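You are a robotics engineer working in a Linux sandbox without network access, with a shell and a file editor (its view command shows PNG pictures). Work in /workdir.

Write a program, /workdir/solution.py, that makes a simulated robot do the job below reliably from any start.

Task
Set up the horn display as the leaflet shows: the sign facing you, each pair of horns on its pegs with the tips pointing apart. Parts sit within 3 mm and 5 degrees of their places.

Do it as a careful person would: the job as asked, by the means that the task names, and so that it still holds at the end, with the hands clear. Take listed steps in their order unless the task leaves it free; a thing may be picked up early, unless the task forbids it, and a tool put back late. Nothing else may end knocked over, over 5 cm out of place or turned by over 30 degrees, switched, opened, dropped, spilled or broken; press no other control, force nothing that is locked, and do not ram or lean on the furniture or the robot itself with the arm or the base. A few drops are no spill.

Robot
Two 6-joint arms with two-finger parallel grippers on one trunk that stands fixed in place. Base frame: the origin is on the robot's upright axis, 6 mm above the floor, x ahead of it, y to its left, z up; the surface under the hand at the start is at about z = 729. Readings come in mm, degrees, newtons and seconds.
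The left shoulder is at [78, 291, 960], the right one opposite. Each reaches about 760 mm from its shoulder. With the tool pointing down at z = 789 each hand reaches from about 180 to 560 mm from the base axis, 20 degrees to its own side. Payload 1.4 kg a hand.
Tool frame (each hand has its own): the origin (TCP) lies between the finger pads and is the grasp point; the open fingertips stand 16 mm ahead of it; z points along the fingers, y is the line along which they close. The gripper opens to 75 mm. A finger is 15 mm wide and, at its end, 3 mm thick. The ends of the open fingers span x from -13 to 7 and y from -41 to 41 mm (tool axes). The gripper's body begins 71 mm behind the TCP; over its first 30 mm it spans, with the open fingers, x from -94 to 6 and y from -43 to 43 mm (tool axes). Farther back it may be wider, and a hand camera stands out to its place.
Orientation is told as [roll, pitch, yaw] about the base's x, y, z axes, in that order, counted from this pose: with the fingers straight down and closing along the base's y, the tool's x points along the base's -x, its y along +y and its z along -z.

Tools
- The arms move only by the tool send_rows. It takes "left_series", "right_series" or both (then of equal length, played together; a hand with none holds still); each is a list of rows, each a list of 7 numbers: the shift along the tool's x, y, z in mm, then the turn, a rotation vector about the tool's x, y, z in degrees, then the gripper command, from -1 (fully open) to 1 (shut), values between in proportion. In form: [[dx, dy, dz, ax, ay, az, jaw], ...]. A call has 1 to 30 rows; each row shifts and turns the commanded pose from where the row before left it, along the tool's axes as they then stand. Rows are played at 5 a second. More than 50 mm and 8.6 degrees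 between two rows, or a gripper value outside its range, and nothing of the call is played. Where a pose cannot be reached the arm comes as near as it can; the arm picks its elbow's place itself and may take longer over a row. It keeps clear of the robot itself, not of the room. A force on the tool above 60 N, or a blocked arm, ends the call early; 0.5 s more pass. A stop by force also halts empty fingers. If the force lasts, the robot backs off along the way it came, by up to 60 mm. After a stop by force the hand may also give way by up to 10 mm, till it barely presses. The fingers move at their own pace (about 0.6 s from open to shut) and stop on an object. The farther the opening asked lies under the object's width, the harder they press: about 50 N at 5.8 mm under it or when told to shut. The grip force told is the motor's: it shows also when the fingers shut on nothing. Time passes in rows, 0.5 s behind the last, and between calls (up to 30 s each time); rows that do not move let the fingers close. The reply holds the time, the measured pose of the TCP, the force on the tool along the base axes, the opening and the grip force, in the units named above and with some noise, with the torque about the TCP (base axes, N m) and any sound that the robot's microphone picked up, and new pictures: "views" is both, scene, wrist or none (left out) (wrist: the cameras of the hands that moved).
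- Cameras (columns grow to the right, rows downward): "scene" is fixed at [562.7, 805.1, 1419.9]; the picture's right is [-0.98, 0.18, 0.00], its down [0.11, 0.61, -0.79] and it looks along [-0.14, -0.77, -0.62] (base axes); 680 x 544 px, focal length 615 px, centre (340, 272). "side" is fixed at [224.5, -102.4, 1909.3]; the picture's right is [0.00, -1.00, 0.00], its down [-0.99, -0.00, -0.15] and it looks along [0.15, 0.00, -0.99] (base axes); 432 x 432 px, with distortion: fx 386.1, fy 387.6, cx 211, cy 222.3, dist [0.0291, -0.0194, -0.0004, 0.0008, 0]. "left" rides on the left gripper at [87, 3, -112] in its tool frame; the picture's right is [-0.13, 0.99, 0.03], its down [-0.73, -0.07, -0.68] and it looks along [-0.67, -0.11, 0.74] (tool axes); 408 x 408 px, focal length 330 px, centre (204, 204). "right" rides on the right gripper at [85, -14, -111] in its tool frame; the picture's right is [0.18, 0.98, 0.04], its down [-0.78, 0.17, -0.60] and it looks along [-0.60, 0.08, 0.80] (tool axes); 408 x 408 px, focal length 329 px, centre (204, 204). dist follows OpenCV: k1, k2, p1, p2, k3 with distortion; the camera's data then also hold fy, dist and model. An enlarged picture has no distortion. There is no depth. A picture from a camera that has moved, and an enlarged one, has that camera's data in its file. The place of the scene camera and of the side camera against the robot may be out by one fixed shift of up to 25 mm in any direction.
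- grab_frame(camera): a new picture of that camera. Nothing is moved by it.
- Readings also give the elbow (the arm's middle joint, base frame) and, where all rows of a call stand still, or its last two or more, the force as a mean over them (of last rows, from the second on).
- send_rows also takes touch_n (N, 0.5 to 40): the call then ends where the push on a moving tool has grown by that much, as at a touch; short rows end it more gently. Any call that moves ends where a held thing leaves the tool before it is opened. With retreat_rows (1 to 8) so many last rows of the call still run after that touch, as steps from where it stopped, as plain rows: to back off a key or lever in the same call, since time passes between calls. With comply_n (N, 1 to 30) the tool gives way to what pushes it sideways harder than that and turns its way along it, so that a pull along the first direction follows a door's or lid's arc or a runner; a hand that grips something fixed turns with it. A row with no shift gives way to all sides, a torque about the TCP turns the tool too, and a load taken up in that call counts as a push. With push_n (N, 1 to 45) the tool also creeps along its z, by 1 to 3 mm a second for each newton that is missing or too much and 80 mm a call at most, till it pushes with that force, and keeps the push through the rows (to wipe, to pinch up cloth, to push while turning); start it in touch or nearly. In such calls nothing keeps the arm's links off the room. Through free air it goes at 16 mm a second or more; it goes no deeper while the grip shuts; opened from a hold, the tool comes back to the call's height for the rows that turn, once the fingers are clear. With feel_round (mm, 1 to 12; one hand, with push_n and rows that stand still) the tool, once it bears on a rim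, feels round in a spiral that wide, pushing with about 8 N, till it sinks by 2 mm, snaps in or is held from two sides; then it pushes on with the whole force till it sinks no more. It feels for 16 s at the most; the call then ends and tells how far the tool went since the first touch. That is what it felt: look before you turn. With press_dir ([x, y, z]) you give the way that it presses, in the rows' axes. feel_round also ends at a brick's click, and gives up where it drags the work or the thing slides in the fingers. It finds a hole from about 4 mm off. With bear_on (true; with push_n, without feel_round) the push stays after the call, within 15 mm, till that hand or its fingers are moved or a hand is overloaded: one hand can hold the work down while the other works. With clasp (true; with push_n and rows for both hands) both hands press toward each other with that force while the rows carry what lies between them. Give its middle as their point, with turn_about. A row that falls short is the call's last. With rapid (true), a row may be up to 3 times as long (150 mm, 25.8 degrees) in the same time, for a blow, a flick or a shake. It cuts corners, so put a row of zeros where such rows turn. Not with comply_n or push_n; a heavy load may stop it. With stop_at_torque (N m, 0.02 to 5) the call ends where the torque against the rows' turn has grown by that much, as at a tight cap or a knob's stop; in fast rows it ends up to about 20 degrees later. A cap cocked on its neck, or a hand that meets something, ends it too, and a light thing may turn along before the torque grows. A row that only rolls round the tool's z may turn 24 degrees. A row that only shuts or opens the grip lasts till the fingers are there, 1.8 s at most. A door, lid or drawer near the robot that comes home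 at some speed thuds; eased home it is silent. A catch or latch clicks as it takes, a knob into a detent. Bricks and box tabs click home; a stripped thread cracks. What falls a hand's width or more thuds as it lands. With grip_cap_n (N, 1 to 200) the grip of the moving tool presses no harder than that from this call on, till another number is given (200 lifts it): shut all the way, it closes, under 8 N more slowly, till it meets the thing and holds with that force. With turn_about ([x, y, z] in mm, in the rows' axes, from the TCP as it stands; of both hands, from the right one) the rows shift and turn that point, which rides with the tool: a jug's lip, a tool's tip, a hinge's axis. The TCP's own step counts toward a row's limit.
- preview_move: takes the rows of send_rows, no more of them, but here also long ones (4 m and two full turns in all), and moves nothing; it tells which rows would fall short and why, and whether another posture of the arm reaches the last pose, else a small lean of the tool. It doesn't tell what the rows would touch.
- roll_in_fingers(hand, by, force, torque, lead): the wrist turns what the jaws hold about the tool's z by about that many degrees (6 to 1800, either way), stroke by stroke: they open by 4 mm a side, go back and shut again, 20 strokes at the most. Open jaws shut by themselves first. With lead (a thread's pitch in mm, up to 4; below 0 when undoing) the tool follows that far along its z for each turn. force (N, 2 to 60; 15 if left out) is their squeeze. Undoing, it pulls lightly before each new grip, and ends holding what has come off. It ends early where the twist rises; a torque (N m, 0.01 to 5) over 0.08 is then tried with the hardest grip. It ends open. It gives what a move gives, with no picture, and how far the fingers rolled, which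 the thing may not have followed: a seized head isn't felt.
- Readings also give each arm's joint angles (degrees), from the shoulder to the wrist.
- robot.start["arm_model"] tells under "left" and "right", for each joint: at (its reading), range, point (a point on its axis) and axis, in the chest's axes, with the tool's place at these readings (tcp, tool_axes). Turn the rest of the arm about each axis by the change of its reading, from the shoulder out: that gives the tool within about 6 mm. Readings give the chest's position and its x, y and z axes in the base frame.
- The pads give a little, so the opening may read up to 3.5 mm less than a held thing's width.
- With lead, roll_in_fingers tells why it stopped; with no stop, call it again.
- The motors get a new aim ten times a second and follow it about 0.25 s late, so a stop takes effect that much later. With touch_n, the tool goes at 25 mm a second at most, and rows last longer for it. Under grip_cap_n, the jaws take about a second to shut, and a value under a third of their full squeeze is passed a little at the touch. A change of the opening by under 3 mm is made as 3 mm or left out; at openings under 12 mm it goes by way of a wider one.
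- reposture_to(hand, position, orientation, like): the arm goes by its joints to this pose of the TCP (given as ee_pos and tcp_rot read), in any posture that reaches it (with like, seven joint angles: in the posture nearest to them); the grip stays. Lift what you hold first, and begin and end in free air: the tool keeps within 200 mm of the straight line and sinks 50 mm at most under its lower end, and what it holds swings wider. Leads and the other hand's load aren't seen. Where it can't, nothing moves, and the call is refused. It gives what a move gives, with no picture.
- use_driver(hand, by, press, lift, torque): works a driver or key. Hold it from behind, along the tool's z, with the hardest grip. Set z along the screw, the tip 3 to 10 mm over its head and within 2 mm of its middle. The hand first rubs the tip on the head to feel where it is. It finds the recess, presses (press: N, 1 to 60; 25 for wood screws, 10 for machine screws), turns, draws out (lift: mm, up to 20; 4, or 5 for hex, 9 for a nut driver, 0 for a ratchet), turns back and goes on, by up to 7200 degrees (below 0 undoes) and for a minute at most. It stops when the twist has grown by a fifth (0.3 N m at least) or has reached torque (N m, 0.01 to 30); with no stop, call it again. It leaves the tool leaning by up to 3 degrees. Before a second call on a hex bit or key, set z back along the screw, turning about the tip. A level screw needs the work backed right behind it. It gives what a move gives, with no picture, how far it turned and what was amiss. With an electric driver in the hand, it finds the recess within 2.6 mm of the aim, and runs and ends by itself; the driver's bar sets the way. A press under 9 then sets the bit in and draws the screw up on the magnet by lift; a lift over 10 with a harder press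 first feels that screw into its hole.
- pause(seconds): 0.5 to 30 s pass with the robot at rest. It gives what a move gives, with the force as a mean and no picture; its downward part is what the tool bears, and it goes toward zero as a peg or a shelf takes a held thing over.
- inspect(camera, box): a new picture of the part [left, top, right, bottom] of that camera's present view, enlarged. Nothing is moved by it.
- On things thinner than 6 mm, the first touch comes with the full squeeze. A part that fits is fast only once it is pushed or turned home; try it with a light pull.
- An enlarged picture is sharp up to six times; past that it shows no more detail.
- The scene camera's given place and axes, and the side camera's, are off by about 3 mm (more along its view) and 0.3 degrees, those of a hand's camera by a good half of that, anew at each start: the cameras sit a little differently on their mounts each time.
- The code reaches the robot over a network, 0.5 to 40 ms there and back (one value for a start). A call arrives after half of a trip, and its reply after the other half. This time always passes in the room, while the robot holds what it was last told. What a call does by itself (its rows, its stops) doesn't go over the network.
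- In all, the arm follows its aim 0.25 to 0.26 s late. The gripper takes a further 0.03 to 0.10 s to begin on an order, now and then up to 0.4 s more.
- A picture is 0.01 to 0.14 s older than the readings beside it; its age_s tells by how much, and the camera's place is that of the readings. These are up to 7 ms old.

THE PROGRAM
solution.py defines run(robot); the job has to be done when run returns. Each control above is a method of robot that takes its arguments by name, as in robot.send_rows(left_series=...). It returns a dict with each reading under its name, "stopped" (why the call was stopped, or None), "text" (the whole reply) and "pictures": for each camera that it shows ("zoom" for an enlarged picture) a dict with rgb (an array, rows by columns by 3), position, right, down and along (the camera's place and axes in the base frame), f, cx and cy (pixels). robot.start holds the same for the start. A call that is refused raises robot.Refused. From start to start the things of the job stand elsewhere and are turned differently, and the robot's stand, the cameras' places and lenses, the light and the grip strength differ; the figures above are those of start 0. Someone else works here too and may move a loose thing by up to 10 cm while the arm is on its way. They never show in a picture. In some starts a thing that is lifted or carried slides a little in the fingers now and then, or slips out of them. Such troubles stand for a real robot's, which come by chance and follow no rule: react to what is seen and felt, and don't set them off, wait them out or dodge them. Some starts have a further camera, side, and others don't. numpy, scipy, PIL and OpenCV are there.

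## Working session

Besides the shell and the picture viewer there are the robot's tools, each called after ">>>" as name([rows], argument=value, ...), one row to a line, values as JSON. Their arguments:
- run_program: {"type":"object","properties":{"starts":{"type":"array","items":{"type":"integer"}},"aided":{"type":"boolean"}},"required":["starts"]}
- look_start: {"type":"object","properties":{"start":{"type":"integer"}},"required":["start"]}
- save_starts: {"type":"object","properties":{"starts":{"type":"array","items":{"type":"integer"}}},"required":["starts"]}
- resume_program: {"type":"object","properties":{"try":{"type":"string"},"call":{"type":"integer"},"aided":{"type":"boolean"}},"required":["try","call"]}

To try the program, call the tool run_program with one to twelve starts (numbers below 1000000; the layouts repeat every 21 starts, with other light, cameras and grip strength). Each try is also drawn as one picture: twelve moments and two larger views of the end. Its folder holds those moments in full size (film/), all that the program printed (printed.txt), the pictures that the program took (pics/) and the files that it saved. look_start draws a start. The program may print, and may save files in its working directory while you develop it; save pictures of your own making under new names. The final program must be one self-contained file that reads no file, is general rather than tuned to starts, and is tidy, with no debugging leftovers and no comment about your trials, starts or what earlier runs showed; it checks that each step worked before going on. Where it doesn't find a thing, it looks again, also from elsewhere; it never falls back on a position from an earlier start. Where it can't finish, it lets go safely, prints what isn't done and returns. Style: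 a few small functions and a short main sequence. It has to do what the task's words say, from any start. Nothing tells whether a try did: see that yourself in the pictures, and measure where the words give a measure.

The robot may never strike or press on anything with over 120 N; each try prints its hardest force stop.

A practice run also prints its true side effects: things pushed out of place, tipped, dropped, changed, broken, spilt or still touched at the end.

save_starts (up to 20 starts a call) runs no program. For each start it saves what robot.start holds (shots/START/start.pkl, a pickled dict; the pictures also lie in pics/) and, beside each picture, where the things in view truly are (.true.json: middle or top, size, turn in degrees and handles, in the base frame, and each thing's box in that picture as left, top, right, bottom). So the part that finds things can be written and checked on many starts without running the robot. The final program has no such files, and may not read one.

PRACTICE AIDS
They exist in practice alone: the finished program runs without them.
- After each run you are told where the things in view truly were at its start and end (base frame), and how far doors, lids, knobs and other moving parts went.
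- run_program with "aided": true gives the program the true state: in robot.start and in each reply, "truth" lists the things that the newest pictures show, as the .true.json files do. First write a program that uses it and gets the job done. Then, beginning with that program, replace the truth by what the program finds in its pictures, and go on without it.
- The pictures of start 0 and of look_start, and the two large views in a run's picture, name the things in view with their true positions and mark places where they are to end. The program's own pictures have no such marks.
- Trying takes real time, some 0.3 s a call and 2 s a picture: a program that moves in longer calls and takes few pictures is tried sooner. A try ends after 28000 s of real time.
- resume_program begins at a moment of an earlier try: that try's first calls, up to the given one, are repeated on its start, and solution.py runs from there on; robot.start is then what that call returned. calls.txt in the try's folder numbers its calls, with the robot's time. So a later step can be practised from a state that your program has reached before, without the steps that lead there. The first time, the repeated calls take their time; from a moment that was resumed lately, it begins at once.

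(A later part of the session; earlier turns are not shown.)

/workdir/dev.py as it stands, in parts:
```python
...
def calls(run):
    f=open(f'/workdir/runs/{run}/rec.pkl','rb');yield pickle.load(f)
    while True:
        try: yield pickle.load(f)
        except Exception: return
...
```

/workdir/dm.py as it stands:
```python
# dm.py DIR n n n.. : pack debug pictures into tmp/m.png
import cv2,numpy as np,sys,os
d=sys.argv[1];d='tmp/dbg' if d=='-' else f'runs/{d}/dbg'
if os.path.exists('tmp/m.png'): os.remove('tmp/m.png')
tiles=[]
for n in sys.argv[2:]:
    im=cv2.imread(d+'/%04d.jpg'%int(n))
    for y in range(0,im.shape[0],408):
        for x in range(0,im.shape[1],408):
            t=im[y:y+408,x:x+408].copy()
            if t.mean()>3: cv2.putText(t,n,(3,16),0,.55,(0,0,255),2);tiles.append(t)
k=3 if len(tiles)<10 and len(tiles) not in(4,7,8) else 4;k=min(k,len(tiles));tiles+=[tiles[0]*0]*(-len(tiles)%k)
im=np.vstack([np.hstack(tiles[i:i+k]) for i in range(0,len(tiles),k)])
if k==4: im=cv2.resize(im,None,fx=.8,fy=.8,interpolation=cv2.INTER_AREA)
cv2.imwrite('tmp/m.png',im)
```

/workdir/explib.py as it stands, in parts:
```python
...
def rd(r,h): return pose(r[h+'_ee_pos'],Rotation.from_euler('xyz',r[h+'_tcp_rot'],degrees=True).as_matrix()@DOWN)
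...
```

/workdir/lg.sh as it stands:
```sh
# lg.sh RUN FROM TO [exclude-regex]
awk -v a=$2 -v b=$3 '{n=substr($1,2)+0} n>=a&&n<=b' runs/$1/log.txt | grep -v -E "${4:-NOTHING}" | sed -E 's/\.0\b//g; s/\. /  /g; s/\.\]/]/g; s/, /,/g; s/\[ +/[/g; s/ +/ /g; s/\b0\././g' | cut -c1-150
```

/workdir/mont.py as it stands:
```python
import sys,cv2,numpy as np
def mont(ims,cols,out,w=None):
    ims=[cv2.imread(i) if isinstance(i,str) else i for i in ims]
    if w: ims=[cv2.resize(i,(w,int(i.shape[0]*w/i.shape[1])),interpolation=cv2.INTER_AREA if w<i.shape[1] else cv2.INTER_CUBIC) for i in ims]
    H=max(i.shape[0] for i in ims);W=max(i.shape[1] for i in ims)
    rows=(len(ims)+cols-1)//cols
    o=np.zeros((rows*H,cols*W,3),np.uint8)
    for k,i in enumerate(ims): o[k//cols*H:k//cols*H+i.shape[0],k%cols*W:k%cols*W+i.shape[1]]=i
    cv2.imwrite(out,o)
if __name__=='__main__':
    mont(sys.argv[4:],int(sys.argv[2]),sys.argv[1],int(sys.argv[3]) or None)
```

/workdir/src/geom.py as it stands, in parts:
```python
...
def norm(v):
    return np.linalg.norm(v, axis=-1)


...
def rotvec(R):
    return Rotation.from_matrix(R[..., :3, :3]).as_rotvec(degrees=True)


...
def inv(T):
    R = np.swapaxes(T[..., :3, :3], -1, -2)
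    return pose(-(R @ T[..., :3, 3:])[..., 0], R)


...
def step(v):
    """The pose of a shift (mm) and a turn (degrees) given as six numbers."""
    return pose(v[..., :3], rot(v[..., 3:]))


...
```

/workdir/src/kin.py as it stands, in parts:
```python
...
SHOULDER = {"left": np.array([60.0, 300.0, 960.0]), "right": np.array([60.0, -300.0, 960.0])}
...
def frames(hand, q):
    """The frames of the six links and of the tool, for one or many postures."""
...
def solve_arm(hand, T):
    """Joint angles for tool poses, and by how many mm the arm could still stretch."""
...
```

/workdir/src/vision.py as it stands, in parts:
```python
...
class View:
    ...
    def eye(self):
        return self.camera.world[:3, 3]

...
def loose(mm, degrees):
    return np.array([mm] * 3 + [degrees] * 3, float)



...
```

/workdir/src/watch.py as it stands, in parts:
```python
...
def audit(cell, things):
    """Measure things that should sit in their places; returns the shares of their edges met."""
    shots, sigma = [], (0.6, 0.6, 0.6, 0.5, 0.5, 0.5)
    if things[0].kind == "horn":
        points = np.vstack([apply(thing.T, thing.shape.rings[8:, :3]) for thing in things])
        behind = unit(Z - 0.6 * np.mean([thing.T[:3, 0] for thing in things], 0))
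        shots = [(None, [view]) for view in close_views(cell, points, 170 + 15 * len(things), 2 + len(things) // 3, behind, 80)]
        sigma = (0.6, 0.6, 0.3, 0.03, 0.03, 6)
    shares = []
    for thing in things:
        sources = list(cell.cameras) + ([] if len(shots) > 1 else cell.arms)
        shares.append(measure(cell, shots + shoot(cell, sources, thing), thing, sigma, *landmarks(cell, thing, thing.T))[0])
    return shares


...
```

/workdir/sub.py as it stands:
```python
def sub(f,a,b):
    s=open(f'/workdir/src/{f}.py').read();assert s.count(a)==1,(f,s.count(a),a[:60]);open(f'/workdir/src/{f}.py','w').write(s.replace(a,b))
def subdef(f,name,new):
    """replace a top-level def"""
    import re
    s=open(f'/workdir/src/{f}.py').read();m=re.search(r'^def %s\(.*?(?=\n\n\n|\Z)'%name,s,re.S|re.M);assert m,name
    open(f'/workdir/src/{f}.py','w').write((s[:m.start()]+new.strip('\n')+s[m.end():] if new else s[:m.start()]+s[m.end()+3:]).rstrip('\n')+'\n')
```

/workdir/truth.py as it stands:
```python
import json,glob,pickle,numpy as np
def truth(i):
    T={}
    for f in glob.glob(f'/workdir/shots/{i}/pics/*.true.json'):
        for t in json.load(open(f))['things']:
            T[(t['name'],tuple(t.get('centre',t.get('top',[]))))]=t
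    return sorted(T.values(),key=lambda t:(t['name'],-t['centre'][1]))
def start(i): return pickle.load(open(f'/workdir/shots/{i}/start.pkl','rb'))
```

```bash
cd /workdir && cat > tmp/a.py <<'E'
from sub import *
sub('watch',"[], (0.6, 0.6, 0.6, 0.5, 0.5, 0.5)","[], loose(0.6, 0.5)")
sub('watch',"sigma = (0.6, 0.6, 0.3, 0.03, 0.03, 6)","sigma = np.r_[0.6, 0.6, 0.3, 0.03, 0.03, 6]")
E
python - < tmp/a.py; bash lg.sh 020_start2 0 265 'ease'; echo; bash lg.sh 020_start5 0 160 'File|\^'
```

```text
[110] ##### left side 181.7
[110] == hand over 4.29 left side [54.5 -0 106.6] [-9.5 0 -3.1] [0 0 0]
[116] meas side [.71] [[.71,574]] seat [0 -0 -0 0 -0 -0] piv [.7 1.7 0 ]
[121] meas side [.71] [[.71,558]] seat [-0 -0 -0 0 -0 -0] piv [-.2 -1.7 0 ]
[123] settle 0 .28 F[-.5,.3,1.7] g35/0 lag[-.9 1.3 .2]
[125] grip 8.1 8.39 [-.6 -.8 1.2 0 -.1 -.1] F[.3,.4,.1] g8.1/43 lag[.3 .6 .9]
[131] meas side [.69] [[.7,508]] seat [0 0 -.1 -.5 0 -.1] piv [0 -.5 0 ]
[135] meas side [.82] [[.82,494]] seat [0 -.1 -0 0 0 0 ] piv [.1 -0 .1]
[141] meas side [.7] [[.7,247]] seat [0 -0 .1 .1 -0 -0 ] piv [2.3 -2 .7]
[147] meas side [.73] [[.73,311]] seat [0 .1 -.1 0 -0 -.1] piv [.2 .1 -.3]
[149] settle 0 .18 F[-.4,.3,.3] g35/0 lag[-1.1 -.8 .4]
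[151] grip 7.8 8.39 [.3 -.9 .2 .1 -.1 0 ] F[-1.3,.6,.3] g7.8/42 lag[-.2 -.7 .7]
[156] meas side [.7] [[.7,269]] seat [.4 0 -.1 .1 .1 .1] piv [-.2 .2 .2]
[156] == mount .22 right side [-2.5 -0 63.3] [6.7 -0 -7.4] [0 0 0]
[156] TROUBLE there is no room for the arm
[164] follow_base .68 [.3 -.1 .1 -0 .2 0 ] .68
[164] == mount .22 right side [-2.5 -0 63.3] [6.7 -0 -7.4] [0 0 0]
[164] TROUBLE there is no room for the arm
[172] follow_base .68 [.3 -.1 .1 -.1 .2 0 ] .67
[172] == mount .22 right side [-2.5 -0 63.3] [6.7 -0 -7.4] [0 0 0]
[172] TROUBLE there is no room for the arm
[180] follow_base .68 [.3 -.1 .1 -0 .2 0 ] .67
[180] == mount .22 right side [-2.5 -0 63.3] [6.7 -0 -7.4] [0 0 0]
[180] TROUBLE there is no room for the arm
[188] follow_base .68 [.3 -.1 .1 -0 .2 0 ] .68
[188] == mount .22 right side [-2.5 -0 63.3] [6.7 -0 -7.4] [0 0 0]
[193] meas side [.69] [[.69,287]] seat [.1 -0 -.4 .2 0 .1] piv [.3 0 -.2]
[197] meas side [.7] [[.71,284],[.76,170]] seat [.9 -0 .7 -0 -.2 .1] piv [.2 -0 1.2]
[197] off [.1 1.8 32.2 -0 -0 -0 ]
[202] meas side [.67] [[.67,264],[.72,139]] seat [-0 0 -.2 .1 -.1 -0 ] piv [.1 -0 -.1]
[202] off [-0 .9 18.5 -0 -.2 -.4]
[203] settle 0 .39 F[-1.3,-1.1,-.2] g7.8/42 lag[-.9 -.9 .7]
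[204] plunged 0 [.5 -0 3.7] F[-3.4,-.4,6.5] g7.8/42 lag[-.5 -.8 3.7]
[207] meas side [.7] [[.7,257],[.7,118]] seat [.1 -0 -.3 .1 .2 0 ] piv [.3 0 -.1]
[207] off [.6 .2 12.6 -.2 .1 .1]
[212] meas side [.67] [[.67,257],[.7,134]] seat [-0 -0 -.1 .1 -.2 -0 ] piv [.1 0 -.1]
[212] off [-.3 -1.6 16.2 -0 -0 0 ]
[215] settle 2 .31 F[.8,1,.2] g7.8/42 lag[.1 -.8 -.7]
[216] plunged 1 [.4 -1.3 4.9] F[-2.2,-.7,3.4] g7.8/42 lag[.3 -2.1 2.8]
[219] meas side [.69] [[.7,262],[.72,118]] seat [0 0 -.1 -.1 -0 0 ] piv [.1 -.1 -0 ]
[219] off [1.4 -.6 13.4 -.2 -.4 0 ]
[224] meas side [.66] [[.67,261],[.71,129]] seat [0 0 -.1 .1 0 -0 ] piv [.1 -0 -0 ]
[224] off [.8 .9 18.4 0 -.2 0 ]
[239] settle 14 .83 F[-.5,.8,-.1] g7.8/42 lag[-.7 -.7 -1.6]
[240] plunged 2 [-1 -.3 .5] F[-3.3,-.6,3.5] g7.8/42 lag[-.7 -1.4 1.3]
[243] meas side [.68] [[.68,252],[.68,126]] seat [.1 -0 0 0 .1 0 ] piv [.1 0 .1]
[243] off [.6 -.5 12.8 .1 0 .2]
[248] meas side [.71] [[.71,268],[.69,123]] seat [-.1 0 -0 -.1 -.2 0 ] piv [-.1 -0 -.1]
[248] off [.5 -2.1 16.1 -.2 -.1 -.3]
[252] settle 3 .3 F[-.8,-.9,-1] g7.8/42 lag[-0 -1.1 -.6]
[253] plunged 3 [.5 -.8 5.1] F[-1.4,-.9,9] g7.8/42 lag[.6 -.9 3.4]
[256] meas side [.7] [[.7,256],[.72,124]] seat [.1 -0 0 -0 .2 -0 ] piv [.1 -0 .1]
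[256] off [.2 2.7 14 .2 0 .2]
[261] meas side [.68] [[.68,272],[.73,141]] seat [-0 0 -.1 .1 -.1 -0 ] piv [0 -0 -.1]
[261] off [-1.4 1.4 16.3 .1 .1 .2]
 File "solution.py",line 2113,in run
 try: main(REC)
 ~~~~^^^^^
 File "solution.py",line 2183,in main
 _run(robot)
 ~~~~^^^^^^^
 File "solution.py",line 2075,in run
 assemble(cell,wanted)
 ~~~~~~~~^^^^^^^^^^^^^^
 File "solution.py",line 2063,in assemble
 fill(cell,place)
 ~~~~^^^^^^^^^^^^^
 File "solution.py",line 2181,in fill
 _fill(cell,P)
 ~~~~~^^^^^^^^
 File "solution.py",line 2023,in fill
 carry_out(cell,thing,move)
 ~~~~~~~~~^^^^^^^^^^^^^^^^^^^
 File "solution.py",line 1951,in carry_out
 mount(cell,move.arm,move.target,move.grip.tilt)
 ~~~~~^^^^^^^^^^^^^^^^^^^^^^^^^^^^^^^^^^^^^^^^^^^^^
 File "solution.py",line 1913,in mount
 ~~~~~~~^^^^^^^^^^^^^^^^^^
 share,= audit(cell,[thing])
 ~~~~~^^^^^^^^^^^^^^^
 File "solution.py",line 1743,in audit
 shares.append(measure(cell,shots + shoot(cell,sources,thing),thing,sigma,*landmarks(cell,thing,thing.T))[0])
 ~~~~~~~^^^^^^^^^^^^^^^^^^^^^^^^^^^^^^^^^^^^^^^^^^^^^^^^^^^^^^^^^^^^^^^^^^^^^^^^^^^^^^^^^^^^^^^^^^^
 File "solution.py",line 1695,in measure
 share = fit(views,[thing,*boards],{**free,seat: wider / 3},scene,1)[0,0]
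 ~~~~~~^~~
TypeError: unsupported operand type(s) for /: 'tuple' and 'int'


[118] ##### left side 198.1
[118] == mount 3.48 right side [52.3 -8 104.5] [0 6.7 -7.4] [0 0 0]
[123] meas side [.67] [[.67,556]] seat [0 -0 0 0 -0 0] piv [-.5 .1 -1 ]
[124] ease [-.1 -9.7 -10.3] push [.7 1.5 .8] [-.6,-.2,-.1]
[125] ease [-.3 -19.3 -20.6] push [0 .9 .1] [0,.3,.3]
[127] meas side [.69] [[.63,238]] seat [0 0 0 .1 -0 0 ] piv [-.8 .6 .8]
[128] ease [.4 -8.1 -8.6] push [.2 .2 .2] [.1,.2,1.1]
[129] ease [.7 -16.1 -17.2] push [.1 .4 .1] [-.2,.6,.4]
[129] settle 0 .34 F[-.2,.6,.4] g52.9/0 lag[-.3 1.3 1 ]
[131] grip 26.2 26.87 [.1 .1 .7 0 -.2 -.2] F[.3,-.2,1.1] g26.2/31 lag[-.4 .6 .2]
[132] ease [0 -0 10.7] push [-.1 -0 -.9] [.2,0,-2]
[133] ease [0 -0 21.3] push [0 .6 -.2] [1.2,.3,-1.4]
[134] ease [0 -0 32] push [-.1 .8 -0 ] [-.6,-.6,-2]
[136] meas side [.69] [[.69,337]] seat [.2 -0 -.1 -.1 0 .2] piv [-.1 -.2 -.1]
[139] meas side [.76] [[.76,310]] seat [-.2 .1 .2 .1 .2 -0 ] piv [-0 -.2 .1]
[143] meas side [.74] [[.74,312],[.88,64]] seat [.1 0 -.1 0 -.1 .1] piv [0 0 -0]
[143] off [1.1 -.8 33.1 -.6 0 -.6]
[144] ease [-.5 .3 -7.4] push [-.4 .1 -2.1] [1.1,.7,-1.1]
[145] ease [-1 .5 -14.9] push [.2 -.3 -1.1] [-1.7,0,-.9]
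[148] meas side [.69] [[.7,315],[.47,50]] seat [0 -0 0 -0 -.1 -0 ] piv [-0 -0 0]
[148] off [1.8 1.4 17.5 .1 .2 0 ]
[149] ease [-2.2 -.7 -1.1] push [-1.4 -.3 -1.8] [.4,-.2,-.9]
[153] settle 4 .4 F[-.1,.1,-.3] g26.2/30 lag[-.2 -.2 .2]
[154] plunged 0 [.1 -.2 .2] F[-2.6,-1.7,0] g26.2/31 lag[1.8 -.7 .5]
[157] meas side [.74] [[.74,299],[.77,68]] seat [-.2 .1 .1 0 .1 -.1] piv [0 -0 0]
[157] off [-.6 -1.1 8.7 -.4 -.1 -.1]
[158] ease [1 .4 -.1] push [-1 -.7 -.7] [.5,.4,-.4]
[159] ease [0 -0 -5.3] push [-0 .2 1.2] [0,-.1,.1]
[160] ease [0 -0 -10.6] push [-.3 1 1.1] [1.5,-.6,-.3]
[160] home [-1.7 -0 -1.2 -.2 .2 -.2] F[1.5,-.6,-.3] g26.2/30 lag[.8 -.1 .9]
 try: main(REC)
 _run(robot)
 assemble(cell,wanted)
 fill(cell,place)
 _fill(cell,P)
 carry_out(cell,thing,move)
 mount(cell,move.arm,move.target,move.grip.tilt)
 release(cell,arm,place)
 share,= audit(cell,[thing])
 shares.append(measure(cell,shots + shoot(cell,sources,thing),thing,sigma,*landmarks(cell,thing,thing.T))[0])
 share = fit(views,[thing,*boards],{**free,seat: wider / 3},scene,1)[0,0]
TypeError: unsupported operand type(s) for /: 'tuple' and 'int'
```

```bash
cd /workdir && bash lg.sh 020_start2 262 348 'ease|meas' | head -50; python dm.py 020_start2 202 207 243; cat dev.py | head -80
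```

```text
[267] settle 5 .41 F[-1.2,-.1,-1.1] g7.8/42 lag[-.1 -.6 -1.1]
[268] plunged 4 [-0 -.6 4.1] F[-3.4,-.9,4] g7.8/42 lag[-.6 -1 1.9]
[271] off [1 .6 13 -.2 .1 0 ]
[276] off [-1.3 -2.1 16.3 -.3 .1 -.1]
[279] settle 2 .25 F[1.2,.4,-.8] g7.8/42 lag[0 -1.4 -.7]
[280] plunged 5 [.4 -0 4.8] F[-3.4,.1,5.7] g7.8/42 lag[-.1 -1.9 2.1]
[283] off [1.1 .7 13.1 0 -0 0 ]
[288] off [.2 .4 17.7 .1 -.1 0 ]
[294] settle 5 .37 F[-.3,-.9,-.7] g7.8/42 lag[.1 -1.4 -.8]
[295] plunged 6 [-0 -.4 4.7] F[-1.2,.8,4.8] g7.8/43 lag[-.3 -1.3 2.6]
[298] off [1.1 -.9 13.1 .1 -.1 .1]
[303] off [.3 -1.2 17.8 -.1 0 .1]
[306] settle 2 .29 F[.7,.1,-1.1] g7.8/42 lag[-.9 -1.2 -.4]
[307] plunged 7 [-.6 -.9 4 ] F[-2.3,.1,4.5] g7.8/42 lag[-.8 -2.2 2.3]
[310] off [.3 .2 12.6 -.3 -.3 -.2]
[311] TROUBLE the side did not go into its joints
[319] follow_base .63 [.2 -.1 -.7 .3 .1 -0 ] .65
[319] == mount 1.19 right side [-.9 -.1 63.7] [6.7 .1 -7.4] [0 0 0]
[325] off [-.1 .5 28.7 -.1 -.2 -.2]
[330] off [-.4 .4 21.3 .3 -.1 .1]
[336] settle 5 .56 F[-1.3,-.6,-.8] g7.8/42 lag[-.3 -1.9 -1.8]
[337] plunged 0 [.6 -.9 -.5] F[0,.7,-.7] g7.8/42 lag[-.7 -2.7 -.8]
[340] off [.1 -.3 9.9 .2 .2 .2]
[343] home [-.7 .2 -.7 -.2 .2 -.1] F[-2.5,.1,2.1] g7.8/42 lag[-.9 -1.9 .1]
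[348] Traceback (most recent call last):
import os
os.environ['OPENBLAS_NUM_THREADS']='1'
import pickle,json,glob,time,sys
for _f in 'head geom kin shapes vision hand arm cell calib survey plan watch act main'.split():
    if os.path.exists(f'/workdir/src/{_f}.py'): exec(compile(open(f'/workdir/src/{_f}.py').read(),f'/workdir/src/{_f}.py','exec'))
exec(open('/workdir/explib.py').read())
from mont import mont
from truth import truth,start
cv2.setNumThreads(1)
def load(n): return pickle.load(open(glob.glob(f'/workdir/runs/{n}/log.pkl')[0],'rb'))
def bgr(p): return np.ascontiguousarray(p['rgb'][...,::-1])
def draw(v,things,scene=(),k=1,g=1):
    im=cv2.resize((255*(v.rgb[...,::-1]/255)**g).astype('u1'),None,fx=k,fy=k,interpolation=cv2.INTER_CUBIC)
    for t in things:
        W=t.world;P=apply(W,t.shape.outline(apply(inv(W),v.eye))[:,:3]);P=P[v.sees(P,scene if t in scene else [t,*scene],t)]
        for u in (v.project(P)+.5)*k-.5: cv2.circle(im,tuple(np.round(u*16).astype(int)),16,(255,255,0),-1,cv2.LINE_AA,4)
    return im
class End(BaseException): pass
def calls(run):
    f=open(f'/workdir/runs/{run}/rec.pkl','rb');yield pickle.load(f)
    while True:
        try: yield pickle.load(f)
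        except Exception: return
class Replay:
    replay=True
    class Refused(Exception): pass
    def __init__(s,run,upto=1e9): s.it=calls(run);s.start=s.last=next(s.it);s.n=0;s.upto=upto;s.truth=s.start.get('truth')
    def __getattr__(s,name):
        if name[0]=='_': raise AttributeError(name)
        def call(**k):
            c=next(s.it,None)
            if c is None or s.n>=s.upto: raise End()
            if c[0]!=name: print('DIVERGED',s.n,name,c[0]);raise End()
            r=c[2]
            if isinstance(r,str): raise s.Refused(r)
            s.n+=1
            for p in r['pictures'].values(): p['rgb']=cv2.imdecode(p['rgb'],1)
            if 'time_s' in r: s.last=r
            if r.get('truth'): s.truth=r['truth']
            return r
        return call
def replay(run,upto=1e9,patch='',quiet=False):
    """runs that try's own solution.py on its record; returns its globals"""
    G={};exec(compile(open(f'/workdir/runs/{run}/solution.py').read(),f'/workdir/runs/{run}/solution.py','exec'),G);G['_lf']=open(os.devnull,'w') if quiet else sys.stdout;G['draw']=draw;G['End']=End;G['dump_state']=lambda *a,**k:0;exec(patch,G)
    try: G['run'](Replay(run,upto))
    except End: pass
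    except G['Trouble'] as e: print('Trouble',e)
    return G
class Fake:
    """kinematic stand-in for the robot"""
    class Refused(Exception): pass
    def __init__(s,i): s.start=start(i);s.r=dict(s.start);s.T={h:rd(s.r,h) for h in SHOULDER};s.rows=0
    def send_rows(s,**k):
        for h in SHOULDER:
            for row in k.get(h+'_series',[]):
                assert norm(np.array(row[:3]))<=50 and norm(np.array(row[3:6]))<=8.6,row
                s.T[h]=s.T[h]@step(np.array(row[:6]));s.r[h+'_grip_width']=(1-row[6])*37.5;s.rows+=1
            q=solve_arm(h,s.T[h])[0];g=1 if h=='left' else -1
            s.r[h+'_ee_pos']=s.T[h][:3,3];s.r[h+'_tcp_rot']=Rotation.from_matrix(s.T[h][:3,:3]@DOWN).as_euler('xyz',degrees=True);s.r[h+'_joint angles']=[-g*q[0],q[1],0,q[2]+90,q[3]+90,g*q[4]+90,g*q[5]]
        s.rows+=3;return s.r
    def inspect(s,camera,box): return {'pictures':{'zoom':s.start['pictures'][camera]}}
def true_base(T):
    sg=[t for t in T if 'sign' in t['name']][0];s=sg['size'][0]/288;R=rot(Z*(sg['yaw']-90));return pose(sg['centre']-Z*36*s+R@[120*s,0,19.5*s],R),s
def true_things(T):
    s=[t for t in T if 'sign' in t['name']][0]['size'][0]/288;out=[]
    for t in T:
        k=[k for k in ('side','shelf','sign','horn') if k in t['name']][0];R=rot(Z*(t['yaw']+90))
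        f=Frame(pose(t['centre']-R@{'side':Z*65,'shelf':Z*0.9,'sign':Z*36,'horn':np.array([3.9,0,32.6])}[k]*s,R),kit_shape(k,s),kind=k);f.tilt=t['tilt'];f.colour=t['name'].split()[0];out.append(f)
    return out
def compare(things,T):
    tr=true_things(T);A=np.array([t.middle for t in tr]);B=np.array([t.middle for t in things]);M=np.eye(4)
    for lim in (40,10,5):
        D=norm(apply(M,A)[:,None]-B);j=D.argmin(1);ok=D.min(1)<lim;a,b=A[ok],B[j[ok]];R=Rotation.align_vectors(b-b.mean(0),a-a.mean(0))[0].as_matrix();M=pose(b.mean(0)-R@a.mean(0),R)
    D=norm(apply(M,A)[:,None]-B);return D.min(1),[things[j] for j in D.argmin(1)],tr,M
```

View /workdir/tmp/m.png

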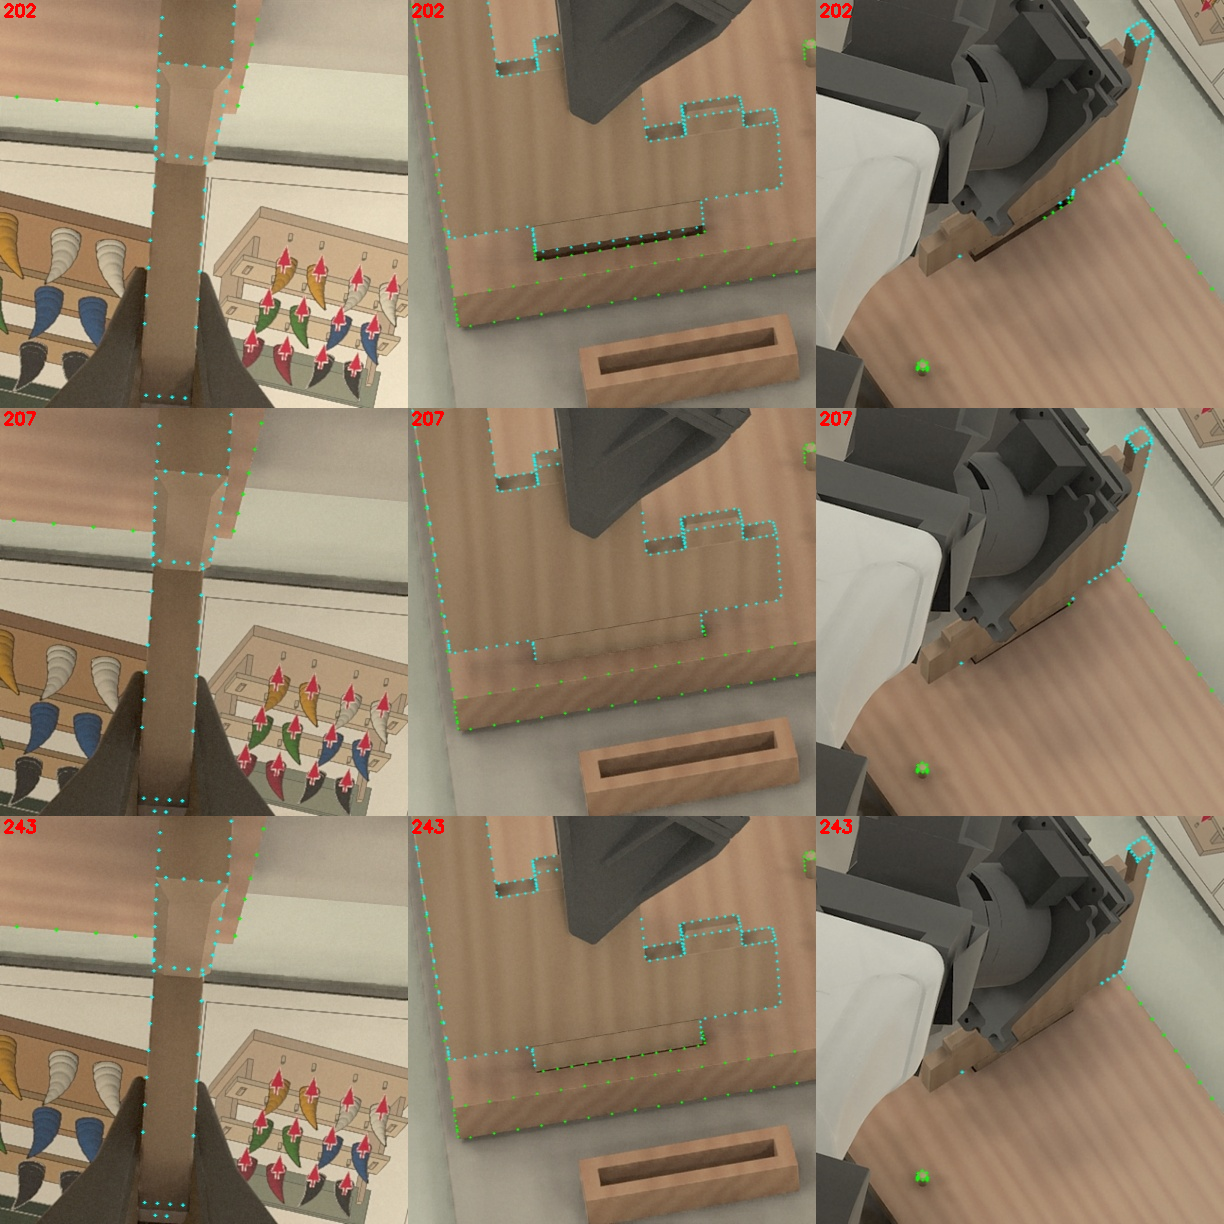

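```bash
cd /workdir && bash lg.sh 020_start14 100 245 'ease' | head -60; echo; bash lg.sh 020_start7 100 245 'ease|meas' | head -50
```

```text
[125] ##### left side 233.9
[125] == hand over 4.56 right side [57.7 -0 89.4] [-9.5 0 -3.1] [0 0 0]
[131] meas side [.65] [[.65,553]] seat [0 -0 -0 -0 -0 -0] piv [2.2 -2.3 0 ]
[136] meas side [.66] [[.65,487]] seat [-0 -0 -0 -0 -0 -0] piv [-1.2 1.3 0 ]
[139] settle 1 .88 F[.3,.2,-.2] g35/0 lag[2.2 .7 1.5]
[141] grip 8.7 8.92 [.1 .5 1.3 -.2 0 -.1] F[-1.5,-1.2,-.1] g8.7/33 lag[2.8 .6 1 ]
[147] meas side [.66] [[.66,446]] seat [-.1 -.1 .1 -0 0 -.1] piv [-.1 .1 -0 ]
[153] meas side [.69] [[.69,579]] seat [-0 0 .1 0 0 -0 ] piv [-.1 -0 .1]
[160] meas side [.67] [[.67,478]] seat [-0 0 0 -0 0 -0] piv [-.6 -3.4 .1]
[166] meas side [.66] [[.66,359]] seat [0 -0 0 -0 0 -0] piv [1 2.2 1.2]
[169] settle 1 .85 F[0,-.2,.3] g35/0 lag[-.8 -.4 1.4]
[171] grip 8.4 8.92 [.8 .2 .6 -.1 0 -.1] F[-1.3,-.7,.6] g8.4/39 lag[-1.2 -.8 .9]
[177] meas side [.67] [[.69,428]] seat [-.1 -0 .2 .6 -0 -.3] piv [.1 .2 0 ]
[177] == mount .2 left side [-3.1 0 66.3] [6.7 .1 -7.4] [0 0 0]
[182] meas side [.68] [[.69,328]] seat [-.1 .2 .1 .2 -.1 -.3] piv [-.1 -.2 0 ]
[185] meas side [.67] [[.67,315],[.45,80]] seat [-.1 .1 .3 .1 -.1 -.1] piv [-.3 -.1 .1]
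[185] off [-4.9 -4.6 29.5 .3 .6 -.6]
[189] meas side [.67] [[.68,315],[.44,71]] seat [.2 0 -.2 0 .3 -0 ] piv [.3 -0 0 ]
[189] off [-1.3 .5 19.3 .3 .5 .1]
[192] settle 2 .35 F[-.2,-.1,-1.3] g8.4/39 lag[-3.9 -1 -1.4]
[193] plunged 0 [.6 -0 2.6] F[-3.2,-1.1,4.5] g8.4/40 lag[-3.7 -1.4 .6]
[195] meas side [.68] [[.69,291],[.52,59]] seat [.2 0 -.1 0 .2 -0 ] piv [.2 -0 .1]
[195] off [1.1 -.5 12.6 -.3 -.3 -.1]
[199] meas side [.67] [[.66,316],[.32,76]] seat [-.1 -0 -0 -.1 -.2 0 ] piv [-.1 0 -.1]
[199] off [-.5 -1.1 21.1 -.2 0 -.1]
[199] TROUBLE the place for the side is not where it should be
[207] follow_base .6 [.2 -0 -.2 0 0 .1] .66
[207] == mount 1.15 left side [-3.2 -.3 66.4] [6.7 .2 -7.4] [0 0 0]
[209] meas side [.67] [[.67,319]] seat [0 0 .1 0 0 -0 ] piv [-0 -0 .1]
[211] meas side [.66] [[.66,281],[.31,78]] seat [-.2 .4 -.8 .7 -.6 -.6] piv [.4 -.4 -.7]
[211] off [-5.3 -1.7 34 -1.1 -.3 .1]
[211] TROUBLE the place for the side is not where it should be
[219] follow_base .6 [.1 -.1 -.3 -0 .1 .1] .66
[219] == mount 2.04 left side [-2.8 -.7 65.8] [6.6 .3 -7.5] [0 0 0]
[221] meas side [.63] [[.65,291]] seat [-3.8 -.1 3.5 .1 .1 0 ] piv [-5.2 -.2 .1]
[224] meas side [.63] [[.64,289],[.45,76]] seat [.7 -0 .2 -.4 -.1 0 ] piv [.4 0 .6]
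[224] off [-3.5 -.1 32.5 -0 .5 .2]
[228] meas side [.62,.56] [[.62,295],[.54,71]] seat [-.5 -0 -.5 -.3 .2 .2] piv [-0 0 -.7]
[228] off [0 1.6 20.4 .6 0 -0 ]
[234] settle 5 .45 F[-.2,-.2,-2] g8.4/40 lag[-4.5 -1.1 -1.2]
[235] plunged 0 [-.3 -.7 1.8] F[-.8,0,-.3] g8.4/40 lag[-5.1 -1.8 -.1]
[238] meas side [.62,.52] [[.61,311],[.64,65]] seat [.1 -.1 -.1 -0 .1 .1] piv [.1 .1 0 ]
[238] off [.3 -1 11.4 -.5 -.2 -0 ]
[241] home [1.6 .3 .4 -.2 0 -.1] F[-3.7,-.3,7] g8.4/40 lag[-3.6 -1.5 2 ]
[245] Traceback (most recent call last):

[113] ##### left side 196.2
[113] == mount 1.55 left side [-2.7 0 64.9] [6.7 0 -7.4] [0 0 0]
[125] settle 0 .55 F[-2.4,3.2,-.4] g35/0 lag[.8 -.6 1 ]
[127] grip 8.2 8.59 [.3 -.1 .7 0 .1 0 ] F[.3,-1.2,.8] g8.2/31 lag[.6 -.7 1 ]
[140] off [-4 -1.6 31.5 .4 .4 -.1]
[145] off [.4 .8 20.7 -.3 -0 -.3]
[148] settle 2 .45 F[-.7,.7,-1] g8/31 lag[-.1 -1.2 -1.8]
[149] plunged 0 [3.8 -.7 2.3] F[.1,.2,1.7] g8/31 lag[2.6 -1.3 2 ]
[152] off [4.4 .4 13.4 -.3 -.9 -.2]
[157] off [-.5 2.2 17.3 0 -.2 0 ]
[163] settle 5 .39 F[1.4,-.7,-.7] g8/31 lag[-1 -1.2 -1.9]
[164] plunged 1 [1.2 -.7 2.6] F[-.4,-.3,1.5] g8/31 lag[1 -1.3 .6]
[167] off [3.2 0 13.7 0 -.8 .2]
[172] off [-.3 .4 17.6 .3 -.1 0 ]
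[176] settle 3 .44 F[1,-.7,-.5] g8/31 lag[-.9 -1.2 -1.5]
[177] plunged 2 [-.2 -.8 3.4] F[-5.3,-.1,6.9] g8/32 lag[-0 -1.3 1.4]
[180] off [-4.2 -2.4 16 -.1 .3 -.1]
[185] off [-.7 .9 16.8 .3 -.5 -.6]
[189] settle 3 .4 F[-.7,.5,.1] g8/31 lag[-.7 -1 -1.4]
[190] plunged 3 [4.3 -.3 4.9] F[-.6,0,2.9] g8/31 lag[3 -1.6 3.2]
[193] off [11.2 .4 11.4 -.3 0 .7]
[197] home [5.2 .8 10.5 -.1 -1.2 .5] F[-.6,-.8,3.8] g8/31 lag[5.8 -.5 4.4]
[202] Traceback (most recent call last):
```

```bash
cd /workdir && bash lg.sh 020_start7 135 197 'settle|plunged|off' | head -50; python dm.py 020_start7 145 152 180 193
```

```text
[136] meas side [.67] [[.67,341]] seat [.2 -.1 .1 -0 0 .1] piv [.1 .1 .2]
[140] meas side [.65] [[.65,488],[.53,156]] seat [-.3 -.2 -0 -.1 -.4 .3] piv [-.3 .1 -.2]
[141] ease [1.6 1.3 -6.6] push [.1 .4 1.7] [.1,-.9,-.4]
[142] ease [3.1 2.7 -13.2] push [.2 .6 2 ] [-.1,.2,-.5]
[145] meas side [.66] [[.67,349],[.44,74]] seat [.3 0 .1 -0 .3 -0 ] piv [.2 -0 .3]
[146] ease [-.1 -1.1 -4.3] push [.6 .2 -.9] [-.6,.2,0]
[152] meas side [.68] [[.68,308],[.41,68]] seat [.6 .1 .5 .1 -0 -0 ] piv [.2 -.1 .8]
[154] ease [-1.3 -1.1 3.4] push [-.8 .7 .1] [2.3,0,-.7]
[157] meas side [.67] [[.67,345],[.44,74]] seat [-.1 -.1 .1 -.2 -.1 0 ] piv [-.1 0 -0 ]
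[158] ease [1.2 -2 -.9] push [-.1 -.6 1.1] [-1.6,1,-.4]
[167] meas side [.69] [[.68,446],[.36,110]] seat [-.1 -0 0 -.1 -.1 .2] piv [-.1 0 -0 ]
[169] ease [-1.5 -.6 2.3] push [.1 .1 .4] [.2,.5,-1]
[172] meas side [.66] [[.66,321],[.4,72]] seat [-0 0 .2 0 .1 .1] piv [-.1 -.1 .1]
[173] ease [-.5 -.3 -1.2] push [-.6 0 .1] [.9,-.7,-.3]
[180] meas side [.66] [[.66,322],[.39,75]] seat [-0 -.1 .1 -0 .1 .1] piv [-.1 .1 0 ]
[182] ease [3.3 3.8 1.2] push [-1 .9 -.3] [.1,-.1,-.4]
[185] meas side [.37,.36] [[.37,315],[.55,73]] seat [-.1 -.2 .4 .4 -.1 .1] piv [-.4 .1 .2]
[186] ease [1.9 -.3 -.3] push [1 -.7 1.5] [-.1,0,-.9]
[193] meas side [.38,.31,.57] [[.7,327],[.65,66]] seat [-3 .6 7.1 -.4 .6 -.7] piv [-6.7 -2.1 3.3]
[194] ease [-5.5 -1.3 -0 ] push [3 -.2 -.2] [.5,-.5,2.3]
[195] ease [-11 -2.7 -0 ] push [2.6 .5 -.3] [.6,.1,.8]
[196] ease [-0 0 -4.8] push [.6 1 3.2] [-.3,.1,5.4]
[197] home [5.2 .8 10.5 -.1 -1.2 .5] F[-.6,-.8,3.8] g8/31 lag[5.8 -.5 4.4]
```

View /workdir/tmp/m.png

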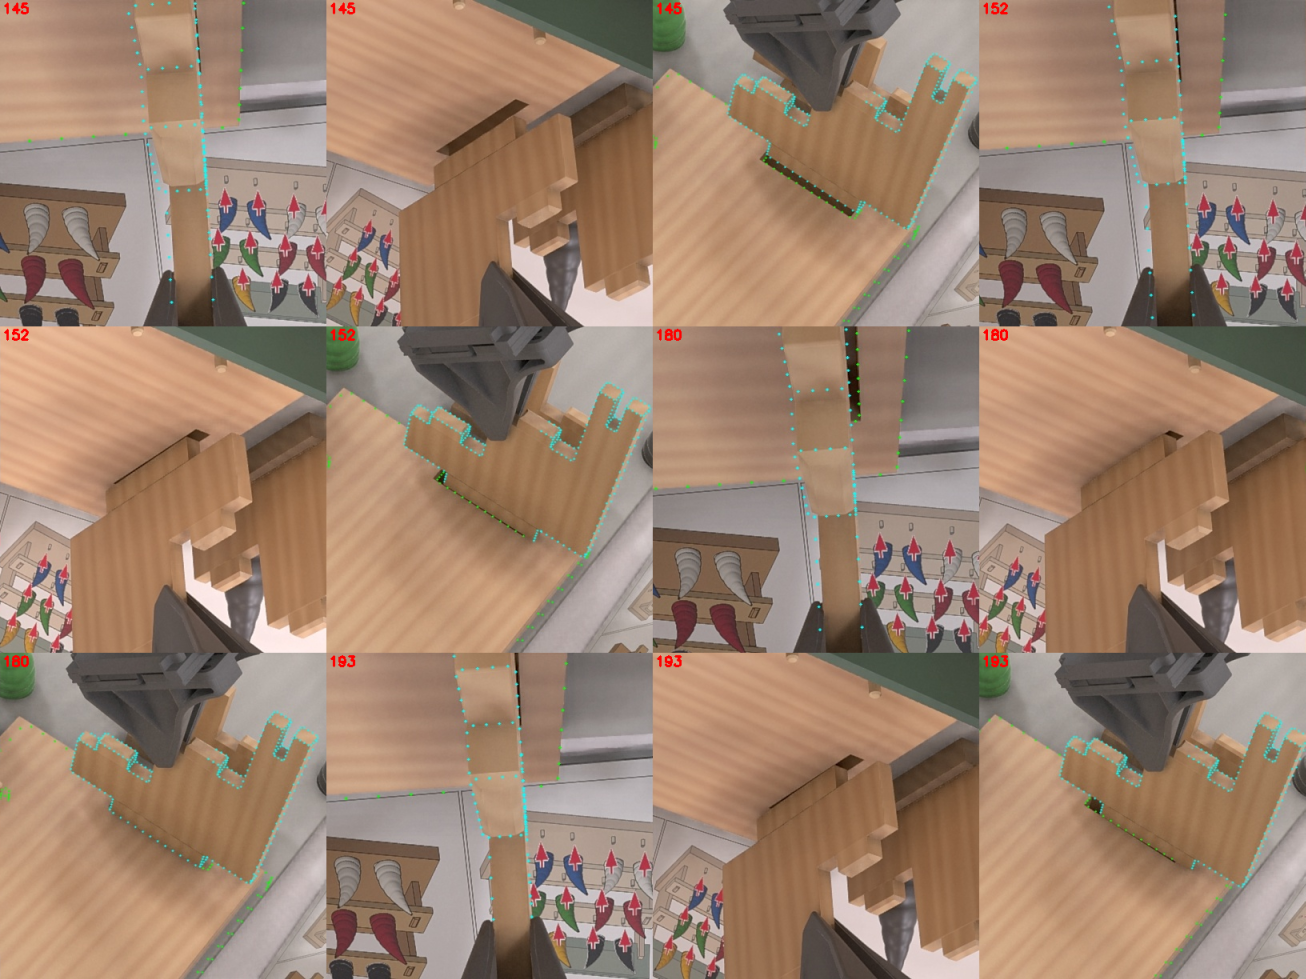

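```bash
cd /workdir && cat > tmp/a.py <<'E'
from dev import *
np.set_printoptions(precision=2,suppress=True,linewidth=160)
def series(run):
    it=calls(run);s=next(it);aim={h:rd(s,h) for h in SHOULDER};out=[]
    for n,(name,k,r) in enumerate(it):
        if name!='send_rows' or isinstance(r,str): continue
        for h in SHOULDER:
            if h+'_series' not in k: continue
            for row in k[h+'_series']: aim[h]=aim[h]@step(np.array(row[:6]))
            T=rd(r,h)
            if r['stopped'] or 'out of reach' in r['text']: aim[h]=T;continue
            q=solve_arm(h,T)[0];qa=solve_arm(h,aim[h])[0]
            Ts=frames(h,q+0.01*np.eye(6))[-1];T0=frames(h,q)[-1]
            Jv=(Ts[:,:3,3]-T0[:3,3])/np.radians(.01)/1000;Jw=rotvec(Ts@inv(T0))/.01
            tau=Jv@r[h+'_ft_force']+Jw@r[h+'_torque']
            out.append((h,n,q-qa,tau,np.array(r[h+'_ft_force']),norm(np.array(k[h+'_series'])[:,:3]).sum()))
    return out
for run in ('020_start2','020_start7','020_start14','016_start2','016_start7','016_start5'):
  S=series(run)
  for h in SHOULDER:
    L=[s for s in S if s[0]==h];dq=np.array([s[2] for s in L]);tau=np.array([s[3] for s in L]);F=np.array([s[4] for s in L]);mv=np.array([s[5] for s in L])
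    ok=(mv[1:]<15);D=np.diff(dq,axis=0)[ok];Tt=np.diff(tau,axis=0)[ok];big=norm(np.diff(F,axis=0))[ok]>4
    if big.sum()<4: continue
    c=(D*Tt)[big].sum(0)/(Tt*Tt)[big].sum(0)
    print(run,h,big.sum(),'deg/Nm',c,'corr',np.array([np.corrcoef(D[big,j],Tt[big,j])[0,1] for j in range(6)]),'\n   free sd dq',D[~big].std(0),'tau',Tt[~big].std(0),'big tau',Tt[big].std(0))
E
python - < tmp/a.py
```

```text
020_start2 right 17 deg/Nm [ 0.01  0.15  0.14 -0.46  0.28  0.73] corr [ 0.06  0.92  0.72 -0.31  0.29  0.54] 
   free sd dq [0.08 0.13 0.25 0.27 0.16 0.13] tau [0.38 0.48 0.53 0.31 0.14 0.05] big tau [0.62 2.56 1.4  0.4  0.15 0.09]
020_start7 left 4 deg/Nm [-0.27  0.14 -0.07  0.96  0.56 -1.24] corr [-0.71  0.91 -0.15  0.82  0.81 -0.84] 
   free sd dq [0.09 0.24 0.43 0.48 0.18 0.14] tau [0.41 0.59 0.58 0.36 0.15 0.07] big tau [0.15 1.87 0.9  0.52 0.1  0.08]
020_start14 left 4 deg/Nm [-0.    0.03  0.18  0.08 -0.06 -0.66] corr [-0.04  0.49  0.77  0.23 -0.14 -0.32] 
   free sd dq [0.1  0.12 0.2  0.32 0.2  0.21] tau [0.3  0.39 0.43 0.22 0.1  0.04] big tau [0.79 2.84 0.99 0.2  0.11 0.04]
016_start2 right 59 deg/Nm [0.06 0.08 0.09 1.72 2.47 1.47] corr [0.33 0.67 0.36 0.6  0.8  0.52] 
   free sd dq [0.08 0.22 0.38 0.49 0.33 0.18] tau [0.35 0.54 0.5  0.3  0.16 0.06] big tau [0.69 2.66 1.69 0.87 0.35 0.15]
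016_start7 left 66 deg/Nm [-0.01  0.09  0.09 -0.03  0.44 -0.03] corr [-0.12  0.63  0.28 -0.04  0.39 -0.05] 
   free sd dq [0.12 0.23 0.48 0.38 0.25 0.18] tau [0.37 0.45 0.51 0.36 0.14 0.08] big tau [0.48 2.6  1.79 0.82 0.16 0.16]
016_start7 right 14 deg/Nm [0.01 0.17 0.01 0.11 1.33 0.51] corr [0.11 0.84 0.09 0.09 0.63 0.24] 
   free sd dq [0.06 0.14 0.27 0.37 0.21 0.12] tau [0.42 0.46 0.48 0.29 0.14 0.06] big tau [0.66 1.38 1.   0.65 0.34 0.12]
016_start5 right 15 deg/Nm [ 0.03  0.08  0.07 -0.07  0.38 -0.52] corr [ 0.41  0.65  0.36 -0.08  0.27 -0.45] 
   free sd dq [0.09 0.17 0.25 0.29 0.17 0.17] tau [0.33 0.53 0.48 0.32 0.15 0.07] big tau [0.95 2.45 1.73 0.71 0.17 0.12]
```

```bash
cd /workdir && sed -i '/^for run in/,$d' tmp/a.py && cp tmp/a.py stiff.py && cat >> tmp/a.py <<'E'
for run in ('020_start2','020_start7','020_start14','016_start2','016_start7','016_start5','014_start2'):
  S=series(run)
  for h in SHOULDER:
    L=[s for s in S if s[0]==h];dq=np.array([s[2] for s in L]);tau=np.array([s[3] for s in L]);F=np.array([s[4] for s in L]);mv=np.array([s[5] for s in L])
    if len(L)<40: continue
    ok=(mv[1:]<15);D=np.diff(dq,axis=0)[ok];Tt=np.diff(tau,axis=0)[ok]
    o=[]
    for j in range(6):
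        big=abs(D[:,j])>(0.4,0.5,0.9,0.9,0.7,0.6)[j]
        o.append('%.2f(%d)'%((D*Tt)[big,j].sum()/(D*D)[big,j].sum(),big.sum()) if big.sum()>2 else '-')
    print(run,h,'Nm/deg',*o)
S=series('020_start7')
for s in S:
    if 140<s[1]<197: print(s[1]+1,s[2],s[3],s[4])
E
python - < tmp/a.py
```

```text
020_start2 left Nm/deg - - - - - -
020_start2 right Nm/deg - 3.78(4) - - - -
020_start7 left Nm/deg - - - 0.20(3) - -
020_start14 left Nm/deg - - - - - -
020_start14 right Nm/deg - - - - - -
016_start2 left Nm/deg - - - - - -
016_start2 right Nm/deg - 1.91(15) 0.64(9) 0.21(12) 0.27(19) 0.14(3)
016_start7 left Nm/deg - 1.71(18) 0.02(24) 0.30(7) 0.16(6) 0.01(3)
016_start7 right Nm/deg - - - - 0.25(3) -
016_start5 left Nm/deg - - - - - -
016_start5 right Nm/deg - - - - - -
014_start2 right Nm/deg - 1.70(5) 0.53(6) 0.03(6) 0.31(4) -
142 [-0.11  0.11 -0.35  0.75 -0.05  0.05] [ 0.1   0.27  0.26  0.14  0.04 -0.01] [-0.1  0.2 -0.5]
146 [ 0.02  0.16 -0.12  0.29 -0.26  0.01] [ 0.08  0.07  0.23  0.14  0.04 -0.01] [-0.6  0.2  0. ]
147 [-0.16  0.33 -0.27  0.38 -0.14  0.01] [ 0.06  0.25  0.47  0.27  0.02 -0.  ] [-1.   0.2 -0.3]
148 [-0.08  0.4  -0.34  0.38 -0.23 -0.12] [ 0.31  0.52  0.63  0.31  0.14 -0.04] [-0.7  0.7 -1. ]
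149 [-0.07  0.09 -0.46 -0.01 -0.16 -0.08] [ 0.1  -0.72 -0.59 -0.23  0.08 -0.01] [0.1 0.2 1.7]
153 [-0.14  0.53 -0.41  0.22 -0.17 -0.1 ] [-0.52 -0.06 -0.31 -0.19 -0.22  0.06] [ 0.8 -1.2 -0.1]
154 [-0.06  0.23  0.19 -0.4  -0.22 -0.17] [ 0.07  0.07 -0.56 -0.39 -0.03  0.03] [ 2.3  0.  -0.7]
158 [-0.11  0.19 -0.23  0.35 -0.15  0.07] [ 0.35  0.35  0.75  0.43  0.15 -0.1 ] [-1.6  1.  -0.4]
159 [-0.07  0.13 -0.13  0.19 -0.    0.23] [-0.33  0.17  0.17  0.09 -0.13 -0.04] [-0.2 -0.6 -0.3]
160 [ 0.13  0.29 -0.34  0.58 -0.44 -0.02] [-0.2   0.47  0.61  0.27 -0.1   0.04] [-1.  -0.4 -1. ]
161 [ 0.08  0.28 -0.29  0.59 -0.61 -0.12] [ 0.33  0.27  0.11  0.02  0.09 -0.02] [ 0.5  0.7 -0.7]
162 [-0.01  0.34 -0.39  0.71 -0.42  0.08] [ 0.41  0.18  0.54  0.34  0.14 -0.06] [-1.3  1.1  0. ]
163 [ 0.01  0.34 -0.44  0.84 -0.44  0.19] [-0.24  0.2  -0.24 -0.18 -0.13  0.05] [ 1.4 -0.7 -0.7]
164 [-0.15  0.08 -0.23  0.05  0.    0.07] [-0.16 -0.57 -0.35 -0.09  0.03 -0.05] [-0.4 -0.3  1.5]
168 [-0.15  0.56 -0.33  0.23  0.11  0.11] [ 0.3   0.71  0.65  0.29  0.07 -0.03] [-0.2  0.7 -1.5]
169 [-0.17  0.44 -0.13 -0.07  0.26  0.22] [ 0.23  0.42  0.31  0.11  0.09 -0.05] [ 0.2  0.5 -1. ]
173 [-0.12  0.32 -0.13  0.19  0.08 -0.09] [-0.26  0.08 -0.2  -0.12 -0.12  0.04] [ 0.9 -0.7 -0.3]
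174 [-0.19  0.22 -0.28  0.48 -0.09  0.19] [-0.17  0.2  -0.23 -0.17 -0.11  0.03] [ 1.4 -0.5 -0.7]
175 [-0.04  0.22 -0.22  0.44 -0.33  0.24] [ 0.04  0.13  0.01  0.02 -0.01 -0.03] [ 0.4  0.1 -0.2]
176 [ 0.08  0.19 -0.19  0.48 -0.57  0.31] [-0.25  0.11 -0.21 -0.16 -0.12  0.07] [ 1.  -0.7 -0.5]
177 [ 0.03 -0.01 -0.73  1.24 -0.44  0.36] [-0.24 -2.3  -0.39  0.32  0.09 -0.05] [-5.3 -0.1  6.9]
181 [-0.08  0.34 -0.47  0.65 -0.4   0.29] [ 0.09  0.06  0.02 -0.04  0.04 -0.01] [ 0.1  0.2 -0.3]
182 [-0.02  0.09  0.1   0.1  -0.39 -0.04] [-0.03  0.17  0.11  0.04 -0.05  0.04] [ 0.1 -0.1 -0.4]
186 [-0.15  0.09 -0.25  0.41 -0.29  0.04] [-0.02  0.41  0.35  0.15 -0.03 -0.02] [-0.1  0.  -0.9]
187 [-0.02  0.1  -0.1   0.25 -0.37 -0.03] [-0.51  0.38  0.32  0.14 -0.23  0.04] [-0.2 -1.1 -0.8]
188 [ 0.07  0.11 -0.14  0.34 -0.47 -0.07] [-0.01 -0.14 -0.29 -0.15 -0.03 -0.01] [0.7 0.  0.2]
189 [ 0.04  0.18 -0.13  0.33 -0.47 -0.  ] [ 0.17  0.08  0.28  0.19  0.09 -0.08] [-0.7  0.5  0.1]
190 [ 0.   -0.12 -0.34 -0.2  -0.41  0.03] [ 0.02 -1.16 -0.74 -0.22  0.11  0.  ] [-0.6  0.   2.9]
194 [-0.04  0.16 -0.38 -1.08 -0.05  0.19] [-0.2  -1.09 -1.02 -0.46 -0.01  0.02] [ 0.5 -0.5  2.3]
195 [ 0.01  0.03 -0.04 -1.47  0.02  0.17] [ 0.06 -0.47 -0.55 -0.3   0.05 -0.  ] [0.6 0.1 0.8]
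196 [ 0.1  -0.4  -0.13 -1.24  0.13  0.04] [ 0.06 -2.25 -1.71 -0.65  0.18  0.  ] [-0.3  0.1  5.4]
197 [-0.03 -0.2   0.19 -1.84  0.24  0.12] [-0.37 -1.6  -1.16 -0.45 -0.04  0.04] [-0.6 -0.8  3.8]
```

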